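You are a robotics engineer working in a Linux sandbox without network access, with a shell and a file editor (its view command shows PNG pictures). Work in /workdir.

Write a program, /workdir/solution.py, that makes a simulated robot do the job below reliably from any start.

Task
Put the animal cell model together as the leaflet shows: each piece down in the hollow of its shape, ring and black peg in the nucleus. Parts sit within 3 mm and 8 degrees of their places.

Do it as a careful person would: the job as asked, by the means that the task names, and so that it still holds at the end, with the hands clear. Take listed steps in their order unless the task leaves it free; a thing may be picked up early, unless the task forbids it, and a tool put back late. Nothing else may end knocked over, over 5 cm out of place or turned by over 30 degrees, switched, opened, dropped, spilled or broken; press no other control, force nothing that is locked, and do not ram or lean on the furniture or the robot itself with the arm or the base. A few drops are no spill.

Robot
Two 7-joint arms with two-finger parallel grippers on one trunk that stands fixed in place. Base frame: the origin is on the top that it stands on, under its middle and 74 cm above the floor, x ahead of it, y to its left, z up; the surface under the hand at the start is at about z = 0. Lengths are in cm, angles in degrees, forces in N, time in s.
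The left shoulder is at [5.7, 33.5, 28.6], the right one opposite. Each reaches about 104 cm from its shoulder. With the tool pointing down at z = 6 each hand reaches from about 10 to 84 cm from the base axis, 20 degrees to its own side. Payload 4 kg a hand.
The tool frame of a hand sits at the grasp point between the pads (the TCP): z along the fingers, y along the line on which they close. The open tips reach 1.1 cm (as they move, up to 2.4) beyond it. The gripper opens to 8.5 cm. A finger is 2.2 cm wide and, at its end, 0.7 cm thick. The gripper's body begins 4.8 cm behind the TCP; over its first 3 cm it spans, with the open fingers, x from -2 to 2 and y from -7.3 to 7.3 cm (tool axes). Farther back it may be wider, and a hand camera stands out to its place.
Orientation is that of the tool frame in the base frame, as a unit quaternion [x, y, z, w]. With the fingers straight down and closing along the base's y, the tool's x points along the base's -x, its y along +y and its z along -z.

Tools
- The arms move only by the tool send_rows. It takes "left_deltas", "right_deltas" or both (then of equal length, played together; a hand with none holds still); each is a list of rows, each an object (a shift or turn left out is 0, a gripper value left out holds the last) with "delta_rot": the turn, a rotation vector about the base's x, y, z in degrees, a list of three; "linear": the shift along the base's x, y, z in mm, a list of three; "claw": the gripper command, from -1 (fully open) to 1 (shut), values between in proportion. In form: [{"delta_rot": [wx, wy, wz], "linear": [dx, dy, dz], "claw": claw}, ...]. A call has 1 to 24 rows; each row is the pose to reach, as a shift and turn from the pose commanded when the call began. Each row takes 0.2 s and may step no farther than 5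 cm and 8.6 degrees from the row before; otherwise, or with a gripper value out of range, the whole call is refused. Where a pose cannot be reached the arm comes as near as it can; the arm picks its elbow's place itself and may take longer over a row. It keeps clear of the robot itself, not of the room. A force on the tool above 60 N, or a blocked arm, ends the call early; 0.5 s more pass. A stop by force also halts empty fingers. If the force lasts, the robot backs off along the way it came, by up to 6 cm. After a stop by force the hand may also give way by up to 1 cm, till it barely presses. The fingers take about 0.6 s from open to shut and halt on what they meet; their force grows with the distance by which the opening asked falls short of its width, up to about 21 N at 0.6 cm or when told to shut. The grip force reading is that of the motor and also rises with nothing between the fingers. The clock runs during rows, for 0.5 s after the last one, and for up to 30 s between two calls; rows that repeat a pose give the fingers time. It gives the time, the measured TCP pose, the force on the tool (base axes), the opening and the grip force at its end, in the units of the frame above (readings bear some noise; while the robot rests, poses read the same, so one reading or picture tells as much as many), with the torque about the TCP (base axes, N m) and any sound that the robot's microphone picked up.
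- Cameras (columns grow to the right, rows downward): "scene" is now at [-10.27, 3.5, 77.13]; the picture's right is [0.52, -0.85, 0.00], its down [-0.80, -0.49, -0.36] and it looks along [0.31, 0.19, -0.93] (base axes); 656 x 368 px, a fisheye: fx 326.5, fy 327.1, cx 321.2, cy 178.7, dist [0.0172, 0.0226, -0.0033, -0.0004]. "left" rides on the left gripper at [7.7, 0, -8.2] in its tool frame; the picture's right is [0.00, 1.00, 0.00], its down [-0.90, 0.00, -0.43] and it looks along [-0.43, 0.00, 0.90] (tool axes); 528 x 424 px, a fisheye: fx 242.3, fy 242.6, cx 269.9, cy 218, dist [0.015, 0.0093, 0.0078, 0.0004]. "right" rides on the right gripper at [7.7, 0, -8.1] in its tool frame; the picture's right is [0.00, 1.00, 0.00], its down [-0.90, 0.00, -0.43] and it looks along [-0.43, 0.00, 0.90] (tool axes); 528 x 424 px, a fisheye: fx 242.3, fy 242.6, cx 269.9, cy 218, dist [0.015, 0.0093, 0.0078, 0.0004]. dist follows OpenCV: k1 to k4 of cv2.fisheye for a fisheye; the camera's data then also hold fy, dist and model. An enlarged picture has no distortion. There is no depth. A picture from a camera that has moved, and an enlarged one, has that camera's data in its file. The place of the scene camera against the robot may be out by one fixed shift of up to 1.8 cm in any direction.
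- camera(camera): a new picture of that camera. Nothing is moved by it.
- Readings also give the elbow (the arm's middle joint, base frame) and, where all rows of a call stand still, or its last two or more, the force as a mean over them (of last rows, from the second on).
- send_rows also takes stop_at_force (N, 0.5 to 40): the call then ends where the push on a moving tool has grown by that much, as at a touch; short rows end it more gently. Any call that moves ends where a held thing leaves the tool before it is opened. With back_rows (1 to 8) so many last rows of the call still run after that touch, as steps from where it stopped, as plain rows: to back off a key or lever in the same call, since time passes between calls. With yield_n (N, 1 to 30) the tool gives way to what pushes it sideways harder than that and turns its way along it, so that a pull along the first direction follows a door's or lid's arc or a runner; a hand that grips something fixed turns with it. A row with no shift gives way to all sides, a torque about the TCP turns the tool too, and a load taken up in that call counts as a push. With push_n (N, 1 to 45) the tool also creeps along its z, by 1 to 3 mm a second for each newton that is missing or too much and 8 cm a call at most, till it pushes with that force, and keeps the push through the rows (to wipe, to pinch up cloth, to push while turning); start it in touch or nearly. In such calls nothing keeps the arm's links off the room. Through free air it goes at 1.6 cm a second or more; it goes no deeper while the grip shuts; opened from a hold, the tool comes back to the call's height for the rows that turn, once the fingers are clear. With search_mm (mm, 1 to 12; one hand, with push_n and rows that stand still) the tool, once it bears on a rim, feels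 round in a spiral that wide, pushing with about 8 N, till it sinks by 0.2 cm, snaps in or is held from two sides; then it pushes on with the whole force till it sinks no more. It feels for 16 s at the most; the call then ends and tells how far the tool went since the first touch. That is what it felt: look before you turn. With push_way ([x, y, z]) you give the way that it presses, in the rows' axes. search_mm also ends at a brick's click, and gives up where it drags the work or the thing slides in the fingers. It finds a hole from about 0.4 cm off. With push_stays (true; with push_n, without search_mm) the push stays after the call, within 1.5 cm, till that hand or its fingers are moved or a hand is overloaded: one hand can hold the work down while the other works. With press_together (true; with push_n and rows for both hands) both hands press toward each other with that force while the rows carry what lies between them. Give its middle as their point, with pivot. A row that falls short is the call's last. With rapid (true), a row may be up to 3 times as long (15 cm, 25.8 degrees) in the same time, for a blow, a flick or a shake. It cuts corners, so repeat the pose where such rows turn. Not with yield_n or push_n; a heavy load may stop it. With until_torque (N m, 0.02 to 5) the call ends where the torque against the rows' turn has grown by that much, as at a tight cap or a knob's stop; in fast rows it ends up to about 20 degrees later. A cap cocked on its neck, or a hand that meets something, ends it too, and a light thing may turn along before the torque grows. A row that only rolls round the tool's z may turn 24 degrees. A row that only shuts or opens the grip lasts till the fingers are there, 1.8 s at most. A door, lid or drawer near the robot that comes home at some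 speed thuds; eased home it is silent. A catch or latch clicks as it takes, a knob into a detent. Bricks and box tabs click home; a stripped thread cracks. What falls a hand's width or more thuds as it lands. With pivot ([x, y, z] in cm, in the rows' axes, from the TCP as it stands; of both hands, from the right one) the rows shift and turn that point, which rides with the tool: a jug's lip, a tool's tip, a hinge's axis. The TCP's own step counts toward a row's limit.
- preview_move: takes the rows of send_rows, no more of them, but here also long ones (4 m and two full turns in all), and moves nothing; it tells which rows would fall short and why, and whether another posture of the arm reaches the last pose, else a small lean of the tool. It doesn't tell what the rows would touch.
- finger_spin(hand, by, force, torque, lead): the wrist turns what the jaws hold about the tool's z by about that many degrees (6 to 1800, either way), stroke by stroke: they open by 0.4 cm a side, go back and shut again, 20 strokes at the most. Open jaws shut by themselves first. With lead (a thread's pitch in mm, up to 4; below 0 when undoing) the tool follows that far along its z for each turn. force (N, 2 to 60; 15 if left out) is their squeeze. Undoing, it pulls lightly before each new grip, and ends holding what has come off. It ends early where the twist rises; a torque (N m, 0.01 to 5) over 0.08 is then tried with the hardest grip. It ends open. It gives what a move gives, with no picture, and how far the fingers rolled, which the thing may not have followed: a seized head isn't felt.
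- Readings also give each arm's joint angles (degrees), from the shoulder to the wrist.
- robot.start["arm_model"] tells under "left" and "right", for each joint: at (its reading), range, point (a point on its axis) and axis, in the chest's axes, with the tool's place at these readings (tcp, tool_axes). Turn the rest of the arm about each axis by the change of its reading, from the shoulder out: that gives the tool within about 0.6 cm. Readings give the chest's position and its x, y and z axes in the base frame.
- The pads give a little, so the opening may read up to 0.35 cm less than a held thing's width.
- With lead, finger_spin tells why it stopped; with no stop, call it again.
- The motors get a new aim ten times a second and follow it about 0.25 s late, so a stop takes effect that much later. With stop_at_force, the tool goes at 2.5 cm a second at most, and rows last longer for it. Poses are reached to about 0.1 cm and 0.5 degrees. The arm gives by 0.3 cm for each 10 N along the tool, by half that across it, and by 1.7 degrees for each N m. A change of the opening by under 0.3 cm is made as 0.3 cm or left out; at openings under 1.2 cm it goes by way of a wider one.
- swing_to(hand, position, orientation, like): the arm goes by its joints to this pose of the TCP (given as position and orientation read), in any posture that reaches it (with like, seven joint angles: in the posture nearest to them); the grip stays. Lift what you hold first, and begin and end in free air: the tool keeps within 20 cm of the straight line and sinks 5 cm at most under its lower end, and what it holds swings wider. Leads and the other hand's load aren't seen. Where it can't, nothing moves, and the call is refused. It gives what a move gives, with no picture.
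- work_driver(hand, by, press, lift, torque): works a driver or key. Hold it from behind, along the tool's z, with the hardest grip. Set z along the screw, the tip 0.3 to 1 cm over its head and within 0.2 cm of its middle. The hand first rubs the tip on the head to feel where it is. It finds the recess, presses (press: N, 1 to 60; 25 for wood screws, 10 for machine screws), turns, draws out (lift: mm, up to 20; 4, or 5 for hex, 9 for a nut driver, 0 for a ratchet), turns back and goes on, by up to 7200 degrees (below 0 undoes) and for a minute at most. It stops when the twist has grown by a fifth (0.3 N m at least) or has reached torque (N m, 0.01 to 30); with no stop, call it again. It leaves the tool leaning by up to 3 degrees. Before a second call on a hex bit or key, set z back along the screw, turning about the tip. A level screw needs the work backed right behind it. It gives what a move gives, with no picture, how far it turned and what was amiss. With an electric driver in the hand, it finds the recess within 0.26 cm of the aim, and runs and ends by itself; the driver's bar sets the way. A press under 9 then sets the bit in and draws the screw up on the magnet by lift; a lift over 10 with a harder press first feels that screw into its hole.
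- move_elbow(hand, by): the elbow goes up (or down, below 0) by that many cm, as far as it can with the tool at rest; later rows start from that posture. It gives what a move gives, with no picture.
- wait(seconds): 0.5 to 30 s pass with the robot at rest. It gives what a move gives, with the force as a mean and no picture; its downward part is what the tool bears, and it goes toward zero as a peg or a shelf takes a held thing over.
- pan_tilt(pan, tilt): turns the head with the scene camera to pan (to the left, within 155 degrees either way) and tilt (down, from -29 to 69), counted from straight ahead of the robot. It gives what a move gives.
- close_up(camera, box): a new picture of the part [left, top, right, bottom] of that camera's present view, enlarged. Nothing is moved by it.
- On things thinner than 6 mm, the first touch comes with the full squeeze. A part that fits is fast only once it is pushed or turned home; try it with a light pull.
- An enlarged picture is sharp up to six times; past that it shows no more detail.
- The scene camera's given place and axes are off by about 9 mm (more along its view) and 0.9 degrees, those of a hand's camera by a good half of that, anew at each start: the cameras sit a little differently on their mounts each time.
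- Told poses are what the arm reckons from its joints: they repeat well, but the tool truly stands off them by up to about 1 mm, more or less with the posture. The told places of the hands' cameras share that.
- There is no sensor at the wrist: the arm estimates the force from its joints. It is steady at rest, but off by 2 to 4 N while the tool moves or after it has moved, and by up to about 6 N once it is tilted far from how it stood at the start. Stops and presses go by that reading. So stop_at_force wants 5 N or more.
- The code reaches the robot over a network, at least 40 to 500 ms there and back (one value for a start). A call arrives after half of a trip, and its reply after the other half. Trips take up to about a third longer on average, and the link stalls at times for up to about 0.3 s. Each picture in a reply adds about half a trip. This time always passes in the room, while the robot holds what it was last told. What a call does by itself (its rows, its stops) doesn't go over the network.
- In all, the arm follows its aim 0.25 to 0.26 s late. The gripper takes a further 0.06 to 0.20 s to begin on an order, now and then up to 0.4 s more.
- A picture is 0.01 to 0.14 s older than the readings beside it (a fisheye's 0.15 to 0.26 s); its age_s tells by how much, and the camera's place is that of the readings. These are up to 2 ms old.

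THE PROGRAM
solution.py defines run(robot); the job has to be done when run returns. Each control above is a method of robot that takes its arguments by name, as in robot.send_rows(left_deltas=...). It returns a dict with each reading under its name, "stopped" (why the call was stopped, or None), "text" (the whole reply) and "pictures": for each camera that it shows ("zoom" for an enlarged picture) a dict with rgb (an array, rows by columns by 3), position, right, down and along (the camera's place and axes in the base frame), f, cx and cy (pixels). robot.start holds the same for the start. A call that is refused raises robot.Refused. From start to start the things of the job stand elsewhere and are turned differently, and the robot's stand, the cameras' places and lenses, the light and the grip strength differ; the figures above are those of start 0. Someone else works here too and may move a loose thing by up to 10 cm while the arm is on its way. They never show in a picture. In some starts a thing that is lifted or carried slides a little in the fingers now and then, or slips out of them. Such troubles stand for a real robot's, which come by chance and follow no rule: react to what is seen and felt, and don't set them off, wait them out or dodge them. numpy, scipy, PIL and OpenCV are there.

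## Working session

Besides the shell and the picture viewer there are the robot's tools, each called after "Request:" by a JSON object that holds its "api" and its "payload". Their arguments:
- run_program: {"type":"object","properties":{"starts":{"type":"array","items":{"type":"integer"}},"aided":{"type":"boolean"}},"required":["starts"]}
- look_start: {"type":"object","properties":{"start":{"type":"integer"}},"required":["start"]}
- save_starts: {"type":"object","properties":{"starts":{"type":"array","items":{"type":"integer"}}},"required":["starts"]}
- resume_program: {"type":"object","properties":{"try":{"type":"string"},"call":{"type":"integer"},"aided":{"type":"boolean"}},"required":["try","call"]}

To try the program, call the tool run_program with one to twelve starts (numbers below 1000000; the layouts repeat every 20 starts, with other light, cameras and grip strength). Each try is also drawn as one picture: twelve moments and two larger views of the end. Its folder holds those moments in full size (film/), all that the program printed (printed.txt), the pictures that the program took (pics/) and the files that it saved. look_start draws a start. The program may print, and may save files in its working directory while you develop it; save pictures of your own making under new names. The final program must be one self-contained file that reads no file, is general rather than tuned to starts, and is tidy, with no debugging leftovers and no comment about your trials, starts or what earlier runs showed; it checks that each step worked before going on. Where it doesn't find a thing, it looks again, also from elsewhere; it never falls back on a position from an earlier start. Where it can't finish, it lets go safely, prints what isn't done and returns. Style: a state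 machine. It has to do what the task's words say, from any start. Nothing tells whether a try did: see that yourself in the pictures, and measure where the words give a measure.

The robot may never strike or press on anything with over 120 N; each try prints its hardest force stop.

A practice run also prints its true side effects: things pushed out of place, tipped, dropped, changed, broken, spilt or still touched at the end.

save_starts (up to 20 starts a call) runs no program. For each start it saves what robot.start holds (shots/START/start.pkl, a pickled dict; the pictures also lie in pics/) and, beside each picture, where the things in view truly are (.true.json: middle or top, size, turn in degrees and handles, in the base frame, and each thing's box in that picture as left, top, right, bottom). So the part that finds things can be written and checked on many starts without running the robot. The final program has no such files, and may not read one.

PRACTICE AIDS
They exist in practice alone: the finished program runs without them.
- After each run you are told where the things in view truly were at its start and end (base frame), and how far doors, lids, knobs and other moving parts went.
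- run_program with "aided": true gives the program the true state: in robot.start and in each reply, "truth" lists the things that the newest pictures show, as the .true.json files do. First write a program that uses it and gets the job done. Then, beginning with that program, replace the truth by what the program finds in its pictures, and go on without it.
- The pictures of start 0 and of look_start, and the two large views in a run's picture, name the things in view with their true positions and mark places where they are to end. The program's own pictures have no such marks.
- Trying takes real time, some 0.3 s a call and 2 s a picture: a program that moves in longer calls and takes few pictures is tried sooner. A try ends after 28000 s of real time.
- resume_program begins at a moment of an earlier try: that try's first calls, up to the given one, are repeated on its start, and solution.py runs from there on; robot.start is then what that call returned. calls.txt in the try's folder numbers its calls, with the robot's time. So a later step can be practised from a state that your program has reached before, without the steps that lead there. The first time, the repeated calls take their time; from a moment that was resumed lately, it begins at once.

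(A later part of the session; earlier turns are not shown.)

View /workdir/v/a.png

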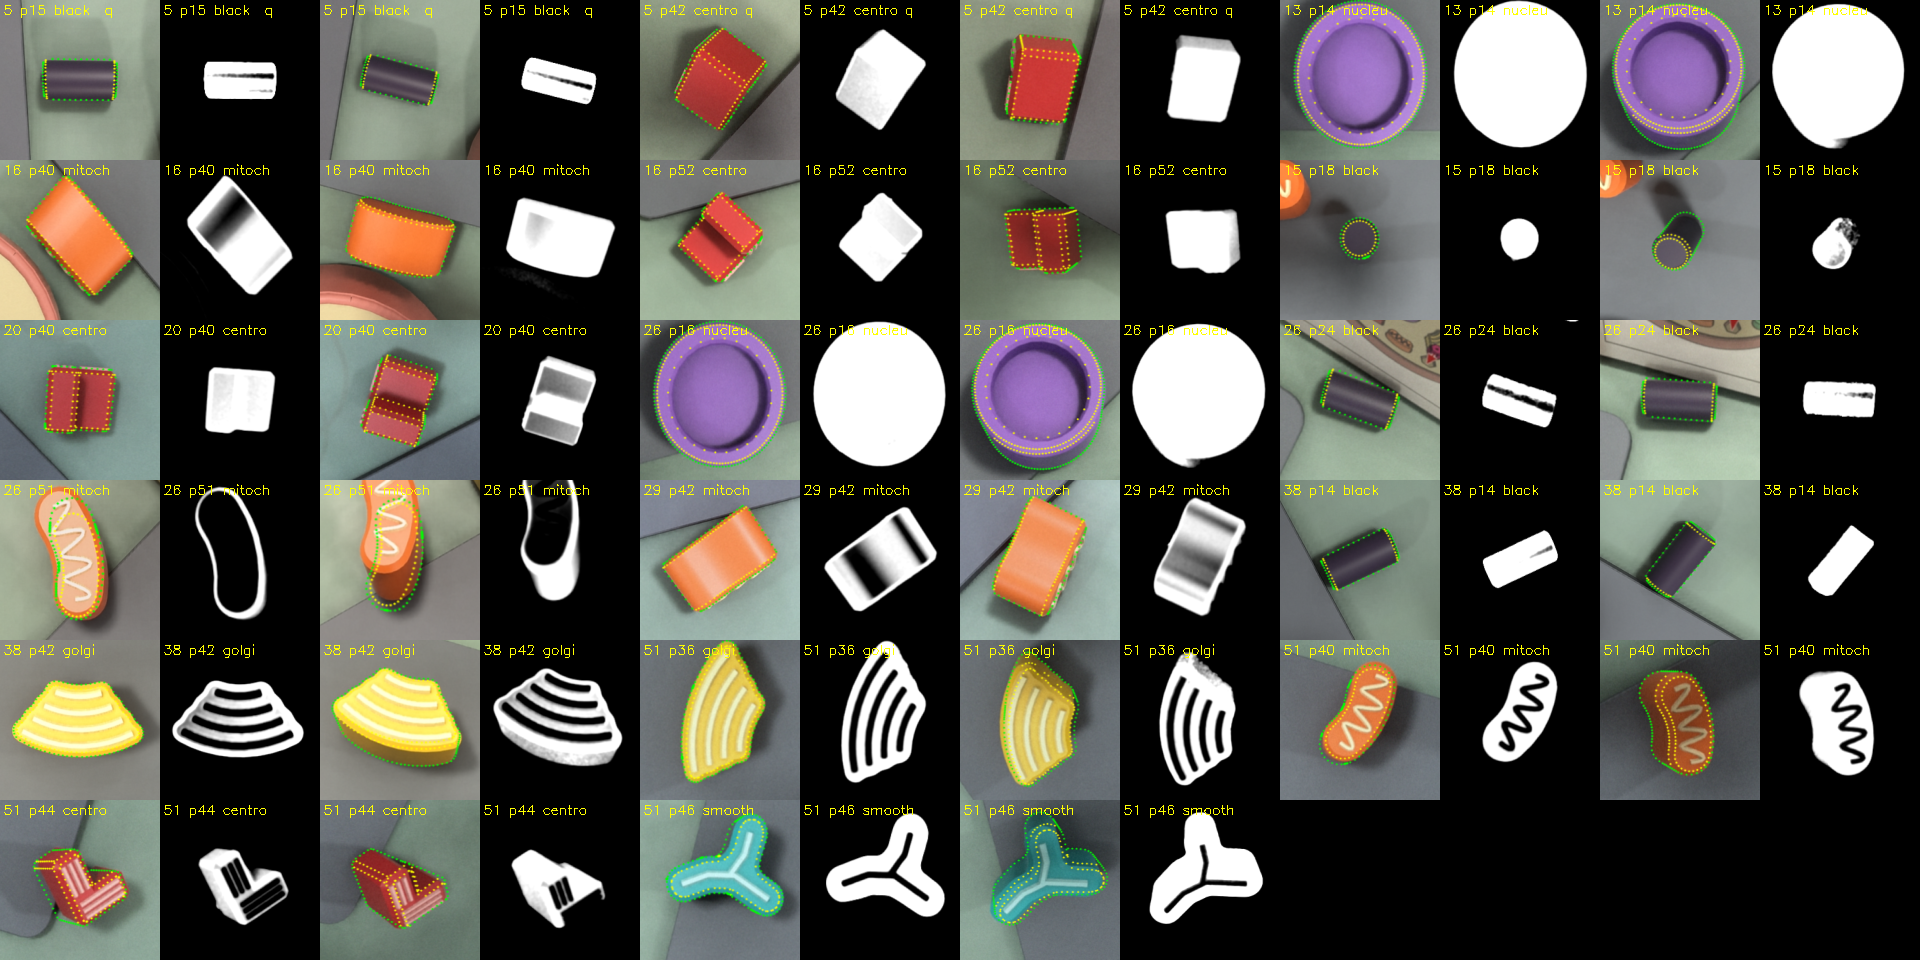

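```bash
cd /workdir && wc -l src/* && cat src/a_geom.py src/b_model.py
```

```text
  227 src/a_geom.py
  186 src/b_model.py
  313 src/c_view.py
  204 src/d_pieces.py
   21 src/f_scene.py
  296 src/g_arm.py
 1247 total
"""Assemble the animal cell model in the order of its leaflet.

Lengths are in cm. A pose is a 4 x 4 matrix in the base frame unless its name says otherwise.
"""
from dataclasses import dataclass, field
from enum import Enum, auto
from functools import cached_property, lru_cache, partial

import cv2
import numpy as np
from scipy import ndimage
from scipy.interpolate import CubicSpline
from scipy.optimize import least_squares
from scipy.spatial.transform import Rotation

# ---------------------------------------------------------------------------------------------
# Rigid motions
# ---------------------------------------------------------------------------------------------

X_AXIS, Y_AXIS, Z_AXIS = np.eye(3)


def unit(v):
    v = np.asarray(v, float)
    return v / np.maximum(np.linalg.norm(v, axis=-1, keepdims=True), 1e-12)


def turn(axis, degrees):
    return cv2.Rodrigues(unit(axis) * np.radians(degrees))[0]


def rotation_vector(matrix):
    return cv2.Rodrigues(np.ascontiguousarray(matrix))[0].ravel()


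def angle_between(a, b):
    return float(np.degrees(np.arccos(np.clip(unit(a) @ unit(b), -1, 1))))


def shortest_turn(a, b):
    """The rotation that takes direction a to direction b."""
    axis = np.cross(a, b)
    if np.linalg.norm(axis) < 1e-9:
        axis = np.cross(a, X_AXIS if abs(a[0]) < 0.9 else Y_AXIS)
    return turn(axis, angle_between(a, b))


def make_pose(rotation=np.eye(3), position=(0, 0, 0)):
    pose = np.eye(4)
    pose[:3, :3], pose[:3, 3] = rotation, position
    return pose


def flat_pose(x, y, z, yaw):
    return make_pose(turn(Z_AXIS, yaw), (x, y, z))


def inverse(pose):
    return make_pose(pose[:3, :3].T, -pose[:3, :3].T @ pose[:3, 3])


def apply(pose, points):
    return np.asarray(points) @ pose[:3, :3].T + pose[:3, 3]


def shifted(pose, shift):
    return make_pose(pose[:3, :3], pose[:3, 3] + shift)


def nudged(pose, step):
    """The pose shifted by step[:3] and turned about its own origin by step[3:] (radians)."""
    return make_pose(cv2.Rodrigues(np.array(step[3:], float))[0] @ pose[:3, :3], pose[:3, 3] + step[:3])


def difference(pose, origin):
    """The step with which nudged() takes origin to pose."""
    return np.r_[pose[:3, 3] - origin[:3, 3], rotation_vector(pose[:3, :3] @ origin[:3, :3].T)]


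def yaw_of(pose):
    return float(np.degrees(np.arctan2(pose[1, 0], pose[0, 0])))


def lean_of(pose):
    return angle_between(pose[:3, 2], Z_AXIS)


def wrapped(degrees):
    return (degrees + 180) % 360 - 180


def at_height(points, z):
    return np.c_[points, np.broadcast_to(z, len(points))]


# ---------------------------------------------------------------------------------------------
# Outlines and solids
# ---------------------------------------------------------------------------------------------

def oval(a, b, count=48):
    t = np.linspace(0, 2 * np.pi, count, endpoint=False)
    return np.c_[a * np.cos(t), b * np.sin(t)]


def bent_bar(radius, half_angle, half_width):
    """A bar with round ends along an arc through the origin, about the centre (0, -radius)."""
    half = np.radians(half_angle)
    arc = np.linspace(-half, half, int(radius * half * 5) + 2)
    cap = np.linspace(0, np.pi, 14)[1:-1]
    way = lambda t: np.c_[np.sin(t), np.cos(t)]
    parts = [(radius + half_width) * way(arc),
             radius * way(arc[-1:]) + half_width * way(half + cap),
             (radius - half_width) * way(arc[::-1]),
             radius * way(arc[:1]) + half_width * way(np.pi - half + cap)]
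    return np.vstack(parts)[::-1] - (0, radius)


def mirrored(half):
    """Completes an anticlockwise outline from its half at positive x."""
    half = np.array(half, float)
    return np.vstack([half, (half[half[:, 0] > 0] * (-1, 1))[::-1]])


class Outline:
    """An anticlockwise polygon, cut into short sides, with a table of signed distances."""
    CELL = 0.025
    BORDER = 1.0

    def __init__(self, corners, side=0.25):
        corners = np.array(corners, float)
        self.points = np.vstack([
            np.linspace(a, b, int(np.ceil(np.linalg.norm(b - a) / side)), endpoint=False)
            for a, b in zip(corners, np.roll(corners, -1, 0))])
        following = np.roll(self.points, -1, 0)
        self.middles = (self.points + following) / 2
        self.tangents = unit(following - self.points)
        self.normals = self.tangents[:, ::-1] * (1, -1)
        self.origin = corners.min(0) - self.BORDER
        size = ((corners.max(0) + self.BORDER - self.origin) / self.CELL).astype(int) + 1
        inside = np.zeros(size[::-1], np.uint8)
        cv2.fillPoly(inside, [np.round((corners - self.origin) / self.CELL * 16).astype(np.int32)], 1, shift=4)
        inward = cv2.distanceTransform(inside, cv2.DIST_L2, cv2.DIST_MASK_PRECISE)
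        outward = cv2.distanceTransform(1 - inside, cv2.DIST_L2, cv2.DIST_MASK_PRECISE)
        self.table = np.where(inside > 0, 1 - inward, outward) * self.CELL

    def distance(self, points):
        cells = (points[..., :2] - self.origin) / self.CELL
        nearest = np.clip(cells, 0, np.array(self.table.shape[::-1]) - 1)
        index = (nearest + 0.5).astype(int)
        beyond = np.linalg.norm(cells - nearest, axis=-1) * self.CELL
        return self.table[index[..., 1], index[..., 0]] + 0.7 * beyond


class Prism:
    """A piece's solid: an outline drawn up along z and chamfered, with the origin at half height.

    A bore is given by the radius of its lip and by its depth.
    """
    FOOT_CHAMFER = 0.12

    def __init__(self, corners, height, chamfer, bore=None):
        self.outline = outline = Outline(corners)
        self.height, self.chamfer, self.bore = height, chamfer, bore
        half, foot = height / 2, self.FOOT_CHAMFER
        self.radius = float(np.hypot(np.linalg.norm(outline.points, axis=1).max(), half))
        levels = [(foot, -half), (0, foot - half), (0, half - chamfer), (chamfer, half)]
        wall, up = at_height(outline.normals, 0), np.tile(Z_AXIS, (len(outline.normals), 1))
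        faces = [-up, unit(wall - up), wall, unit(wall + up), up]
        edges, hull = [], []
        for k, (inset, z) in enumerate(levels):
            ring = outline.middles - inset * outline.normals
            keep = outline.distance(ring) < 0.03 - inset
            hull.append(at_height(ring if inset else outline.points, z)[keep])
            edges.append([part[keep] for part in (at_height(ring, z), at_height(outline.tangents, 0),
                                                  faces[k], faces[k + 1])])
        for z in np.arange(0.3 - half, half - chamfer - 0.05, 0.25):
            edges.append([at_height(outline.points, z), up, np.roll(wall, 1, 0), wall])
        if bore:
            way = oval(1, 1, 28)
            out, along = at_height(way, 0), at_height(way[:, ::-1] * (-1, 1), 0)
            ends = (1, -1) if bore[1] >= height else (1,)
            for end in ends:
                face = np.tile(end * Z_AXIS, (len(way), 1))
                edges.append([at_height(way * bore[0], end * half), along, face, unit(face - out)])
        self.hull = np.vstack(hull)
        self.points, self.tangents, self.face_a, self.face_b = (np.vstack(part) for part in zip(*edges))
        self.sharp = (self.face_a * self.face_b).sum(1) < 0.8
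        self.surface = np.vstack([self.hull[::2], at_height(outline.points[::2], 0)])

    def distance(self, points):
        """Roughly the signed distance of points, given in the piece's frame, from its surface."""
        side, z, half = self.outline.distance(points), points[..., 2], self.height / 2
        end = np.abs(z) - half
        bevel = (side + end + np.where(z > 0, self.chamfer, self.FOOT_CHAMFER)) * 0.707
        result = np.maximum(np.maximum(side, end), bevel)
        if self.bore:
            radial = self.bore[0] - 0.08 - np.linalg.norm(points[..., :2], axis=-1)
            floor = z - (half - self.bore[1]) if self.bore[1] < self.height else np.inf
            result = np.maximum(result, np.minimum(radial, floor))
        return result

    def edges_from(self, eye, creases=True):
        """The edges that an eye (in the piece's frame) sees: indices, and which are silhouette."""
        sight = unit(eye - self.points)
        a, b = (sight * self.face_a).sum(1), (sight * self.face_b).sum(1)
        contour = a * b < 0
        crease = creases & self.sharp & (a > 0.15) & (b > 0.15)
        index = np.flatnonzero(contour | crease)
        steps = np.arange(0.25, 2 * self.radius, 0.35)[:, None]
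        rays = sight[index, None] * steps
        seen = self.distance(self.points[index, None] + rays).min(1) > -0.04
        free = self.distance(self.points[index, None] - rays).min(1) > -0.04
        silhouette = contour[index] & free
        keep = seen & (silhouette | creases)
        return index[keep], silhouette[keep]

    @cached_property
    def rests(self):
        """The directions, in the piece's frame, that point up when it lies still on one of its sides."""
        ups = oval(1, 1, 180)
        middle = np.argwhere(self.outline.table < 0).mean(0)[::-1] * Outline.CELL + self.outline.origin
        height = ((middle - self.outline.points) @ ups.T).max(0)
        lowest = height <= ndimage.minimum_filter1d(height, 15, mode="wrap") + 0.004
        return at_height(ups[lowest], 0)

    def lowest(self, pose):
        return float(apply(pose, self.hull)[:, 2].min())


# ---------------------------------------------------------------------------------------------
# The kit: its pieces, and the body with their hollows
# ---------------------------------------------------------------------------------------------

@dataclass(eq=False)
class Kind:
    """One sort of piece.

    tint: the range of its hue in degrees, and its least saturation; none for the white piece.
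    symmetry: in how many turns about its axis it fits its hollow (0: in any).
    grips: where to pinch it, as (x, y, direction of closing in degrees); none for round pieces.
    hollows: (x, y, turn in degrees) in the body's frame. host: the kind whose bore takes it instead.
    """
    name: str
    solid: Prism
    tint: tuple
    symmetry: int
    hollows: tuple = ()
    grips: tuple = ()
    host: "Kind" = None
    marked: bool = False
    reversible: bool = False

    @property
    def count(self):
        return len(self.hollows) or 1


SMOOTH_OUTLINE = [
    (2.35, -1.38), (2.32, -1.1), (2.21, -0.9), (1.72, -0.27), (1.65, -0.06), (1.7, 0.14), (2.23, 0.93),
    (2.33, 1.18), (2.34, 1.42), (2.22, 1.73), (2.0, 1.93), (1.71, 2.02), (1.46, 2.0), (1.26, 1.9),
    (1.08, 1.73), (0.7, 1.19), (0.46, 1.0), (0.2, 0.93), (-0.5, 1.1), (-1.65, 1.09), (-1.98, 1.0),
    (-2.24, 0.78), (-2.35, 0.4), (-2.26, 0.04), (-2.03, -0.2), (-1.7, -0.31), (-0.59, -0.32),
    (0.01, -0.53), (0.22, -0.69), (1.12, -1.77), (1.38, -1.96), (1.71, -2.02), (2.0, -1.94), (2.24, -1.7)]
GOLGI_OUTLINE = mirrored([
    (0, -1.47), (0.4, -1.5), (0.97, -1.62), (1.2, -1.57), (1.35, -1.46), (1.55, -1.13), (1.82, -0.89),
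    (2.02, -0.58), (2.3, -0.34), (2.52, -0.01), (2.79, 0.24), (2.89, 0.5), (2.83, 0.76), (2.68, 0.92),
    (2.07, 1.24), (1.55, 1.41), (0.92, 1.55), (0.35, 1.62)])
CENTROSOME_OUTLINE = [(-1.3, -1.3), (1.3, -1.3), (1.5, -1.1), (1.5, 1.1), (1.3, 1.3), (0.4, 1.3), (0.2, 1.1),
                      (0.2, 0), (-1.3, 0), (-1.5, -0.2), (-1.5, -1.1)]

NUCLEUS = Kind("nucleus", Prism(oval(2.8, 2.8, 64), 2.4, 0.15, bore=(2.19, 1.0)), (252, 300, 0.3), 0,
               hollows=((-1.78, 0.57, 0),))
RING = Kind("chromatin ring", Prism(oval(2, 2), 1.9, 0.12, bore=(0.99, 1.9)), (250, 345, 0.075), 0,
            host=NUCLEUS, reversible=True)
PEG = Kind("black peg", Prism(oval(0.8, 0.8, 32), 3.2, 0.12), (250, 345, 0.08), 0, host=RING, reversible=True)
ROUGH = Kind("rough reticulum", Prism(bent_bar(5.6, 54.9, 1.1), 2.6, 0.2), (200, 238, 0.3), 1,
             hollows=((-4.63, 5.38, 30.6),), grips=((0, 0, 90), (1.45, -0.19, 75), (-1.45, -0.19, 105)), marked=True)
SMOOTH = Kind("smooth reticulum", Prism(SMOOTH_OUTLINE, 2.6, 0.2), (152, 195, 0.28), 1,
              hollows=((5.11, 5.32, 0.3),), grips=((-1.6, 0.39, 90), (1.64, 0, 90), (0, 0.2, 171)), marked=True)
GOLGI = Kind("golgi body", Prism(GOLGI_OUTLINE, 2.6, 0.2), (39, 68, 0.48), 1,
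             hollows=((5.47, -0.94, -99.4),), grips=((0, 0, 90), (0, 0.5, 0)), marked=True)
CENTROSOME = Kind("centrosome", Prism(CENTROSOME_OUTLINE, 2.6, 0.2), (-8, 11, 0.56), 1,
                  hollows=((-3.92, -5.82, 15.6),), grips=((0, -0.65, 0), (0.85, 0, 90), (0, 0, 43)), marked=True)
MITOCHONDRION = Kind("mitochondrion", Prism(bent_bar(3.6, 21.3, 0.95), 2.6, 0.2), (13, 31, 0.57), 1,
                     hollows=((10.71, 1.74, -64.4), (1.53, -7.7, 185.6), (-11.86, -1.57, 100.7)),
                     grips=((0, 0, 90), (0, -0.25, 0)), marked=True)
LYSOSOME = Kind("lysosome", Prism(oval(1.05, 1.05, 32), 2.6, 0.4), (98, 142, 0.31), 0,
                hollows=((10.69, -3.5, 0), (-9.94, 5.08, 0)))
VACUOLE = Kind("vacuole", Prism(oval(1.875, 1.25), 2.6, 0.2), (), 2,
               hollows=((-8.72, -5.82, -34.2),), grips=((0, 0, 90), (0, 0, 0)))
PEROXISOME = Kind("peroxisome", Prism(oval(1.25, 1.25, 6), 2.6, 0.2), (315, 352, 0.3), 6,
                  hollows=((6.91, -6.24, 10.6),), grips=((0, 0, 30), (0, 0, 90), (0, 0, 150)), marked=True)
LEAFLET_ORDER = (NUCLEUS, RING, PEG, ROUGH, SMOOTH, GOLGI, CENTROSOME, MITOCHONDRION, LYSOSOME,
                 VACUOLE, PEROXISOME)

BOARD_TOP = 0.6


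class Body:
    """The oval cell body. Its frame has its origin on the table under its middle."""
    TOP, FLOOR = 3.3, 2.4
    LIP, PLAY, RIM = 0.19, 0.11, 0.48
    RADII = [14.45, 13.84, 12.83, 11.95, 11.33, 10.9, 10.58, 10.36, 10.23, 10.2, 10.3, 10.56, 11.0, 11.63,
             12.44, 13.31, 13.99, 14.32, 14.49, 14.7, 14.66, 14.08, 13.13, 12.15, 11.35, 10.79, 10.47, 10.34,
             10.38, 10.56, 10.86, 11.28, 11.83, 12.55, 13.42, 14.23]

    def __init__(self):
        radius = CubicSpline(np.linspace(0, 2 * np.pi, 37), self.RADII + self.RADII[:1], bc_type="periodic")
        t = np.linspace(0, 2 * np.pi, 160, endpoint=False)
        self.plate = Outline(radius(t)[:, None] * oval(1, 1, len(t)), side=1.0)
        points, outward = [self.plate.middles], [self.plate.normals]
        cell = self.plate.CELL
        grid = np.dstack(np.meshgrid(*(np.arange(n) for n in self.plate.table.shape[::-1])))
        self.hollow_table = np.full(self.plate.table.shape, 1.0, np.float32)
        for kind in LEAFLET_ORDER:
            outline = kind.solid.outline
            for x, y, yaw in kind.hollows:
                rotation = turn(Z_AXIS, yaw)[:2, :2]
                lip = outline.middles + self.LIP * outline.normals
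                keep = np.flatnonzero(outline.distance(lip) > self.LIP - 0.03)[::2]
                points.append(lip[keep] @ rotation.T + (x, y))
                outward.append(-outline.normals[keep] @ rotation.T)
                low, high = ((f(points[-1], 0) - self.plate.origin) / cell for f in (np.min, np.max))
                part = np.s_[max(int(low[1]) - 25, 0):int(high[1]) + 25, max(int(low[0]) - 25, 0):int(high[0]) + 25]
                local = (grid[part] * cell + self.plate.origin - (x, y)) @ rotation
                self.hollow_table[part] = np.minimum(self.hollow_table[part], outline.distance(local))
        self.edge_points = at_height(np.vstack(points), self.TOP)
        self.edge_outward = at_height(np.vstack(outward), 0)
        self.on_lip = np.arange(len(self.edge_points)) >= len(self.plate.middles)

    def from_hollows(self, points):
        """The signed distance from the outlines of the pieces in their places, up to about 0.5 cm."""
        cells = ((points[..., :2] - self.plate.origin) / self.plate.CELL + 0.5).astype(int)
        cells = np.clip(cells, 0, np.array(self.hollow_table.shape[::-1]) - 1)
        return self.hollow_table[cells[..., 1], cells[..., 0]]

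    def distance(self, points):
        z = points[..., 2]
        block = np.maximum(self.plate.distance(points) - self.RIM, z - self.TOP)
        return np.maximum(block, np.minimum(self.PLAY - self.from_hollows(points), z - self.FLOOR))


BODY = Body()


class Leaflet:
    """The leaflet on its stand. Its frame: origin at the middle of its front edge, x toward its back."""
    WIDTH, HEIGHT, RUN = 42.0, 26.5, 13.4

    @classmethod
    def distance(cls, points):
        x, y, z = np.moveaxis(points, -1, 0)
        front = (cls.RUN * z - cls.HEIGHT * x) / np.hypot(cls.RUN, cls.HEIGHT)
        return np.maximum.reduce([front, np.abs(y) - cls.WIDTH / 2, z - cls.HEIGHT, x - 20, -x])


def box_points(low, high, spacing):
    """Points on the surface of a box."""
    axes = [np.linspace(a, b, int(np.ceil((b - a) / spacing)) + 1) for a, b in zip(low, high)]
    points = np.stack(np.meshgrid(*axes), -1).reshape(-1, 3)
    return points[(np.isclose(points, low) | np.isclose(points, high)).any(1)]


class Gripper:
    """The hand as boxes in its tool frame, for an opening in cm."""
    FULL = 8.5
    PAD_HALF_WIDTH, PAD_LENGTH = 1.1, 3.75

    @staticmethod
    def reach(opening):
        """How far the finger tips stand beyond the tool's origin."""
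        return float(np.sqrt(5.75 ** 2 - (opening / 2 - 0.56) ** 2) - 3.32)

    @classmethod
    def finger_boxes(cls, opening):
        tip, y = cls.reach(opening), opening / 2
        boxes = np.array([
            [(-1.1, y, tip - 3.75), (1.1, y + 0.75, tip)],
            [(-0.7, y, tip - 3.75), (0.7, y + 1.3, tip - 0.55)],
            [(-1.4, y, tip - 5.8), (1.4, y + 2.0, tip - 3.3)],
            [(-1.4, y, tip - 5.8), (1.4, y + 3.1, tip - 4.2)],
            [(-2.0, 0.5, -9.5), (2.0, max(6.8, y + 3.1), tip - 5.2)]])
        other = np.sort(boxes * (1, -1, 1), axis=1)
        return np.vstack([boxes, other])

    PALM_BOXES = np.array([
        [(-3.8, -4.3, -14.0), (3.8, 4.3, -6.2)],
        [(-4.7, -4.7, -32.0), (4.7, 4.7, -14.0)],
        [(-6.0, -3.8, -15.0), (-3.0, 3.8, -8.4)],
        [(3.0, -2.4, -14.5), (10.2, 2.4, -8.2)],
        [(3.0, -4.8, -26.0), (8.5, 4.8, -17.0)]])

    HULL = np.vstack([box_points(*box, 4.0) for box in PALM_BOXES]
                     + [box_points((-2, -7.3, -8), (2, 7.3, -1.5), 3.0), box_points((-1.1, -5, -1.5), (1.1, 5, 1.2), 2.5),
                        box_points((-1.1, -2.5, 1.2), (1.1, 2.5, 2.4), 2.5)])

    @classmethod
    @lru_cache(maxsize=None)
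    def points(cls, opening):
        """Points on the hand's surface, and how much room each wants beyond that of the pads."""
        spacing, room = [0.45, 0.7, 1.2, 1.2, 2.0] * 2 + [3.0] * 5, [0, 0, 0.1, 0.1, 0.3] * 2 + [0.5] * 5
        boxes = np.vstack([cls.finger_boxes(opening), cls.PALM_BOXES])
        parts = [box_points(*box, step) for box, step in zip(boxes, spacing)]
        return np.vstack(parts), np.repeat(room, [len(part) for part in parts])

    @classmethod
    def hides(cls, eye, points, opening, margin=0.1):
        """Whether the hand stands between an eye and these points, all in the tool frame."""
        boxes = np.vstack([cls.finger_boxes(opening), cls.PALM_BOXES[:1]])
        ray = (points - eye)[:, None, :] + 1e-9
        a, b = (boxes[:, 0] - margin - eye) / ray, (boxes[:, 1] + margin - eye) / ray
        enter, leave = np.minimum(a, b).max(2), np.maximum(a, b).min(2)
        return ((enter < leave) & (enter < 1) & (leave > 0)).any(1)
```

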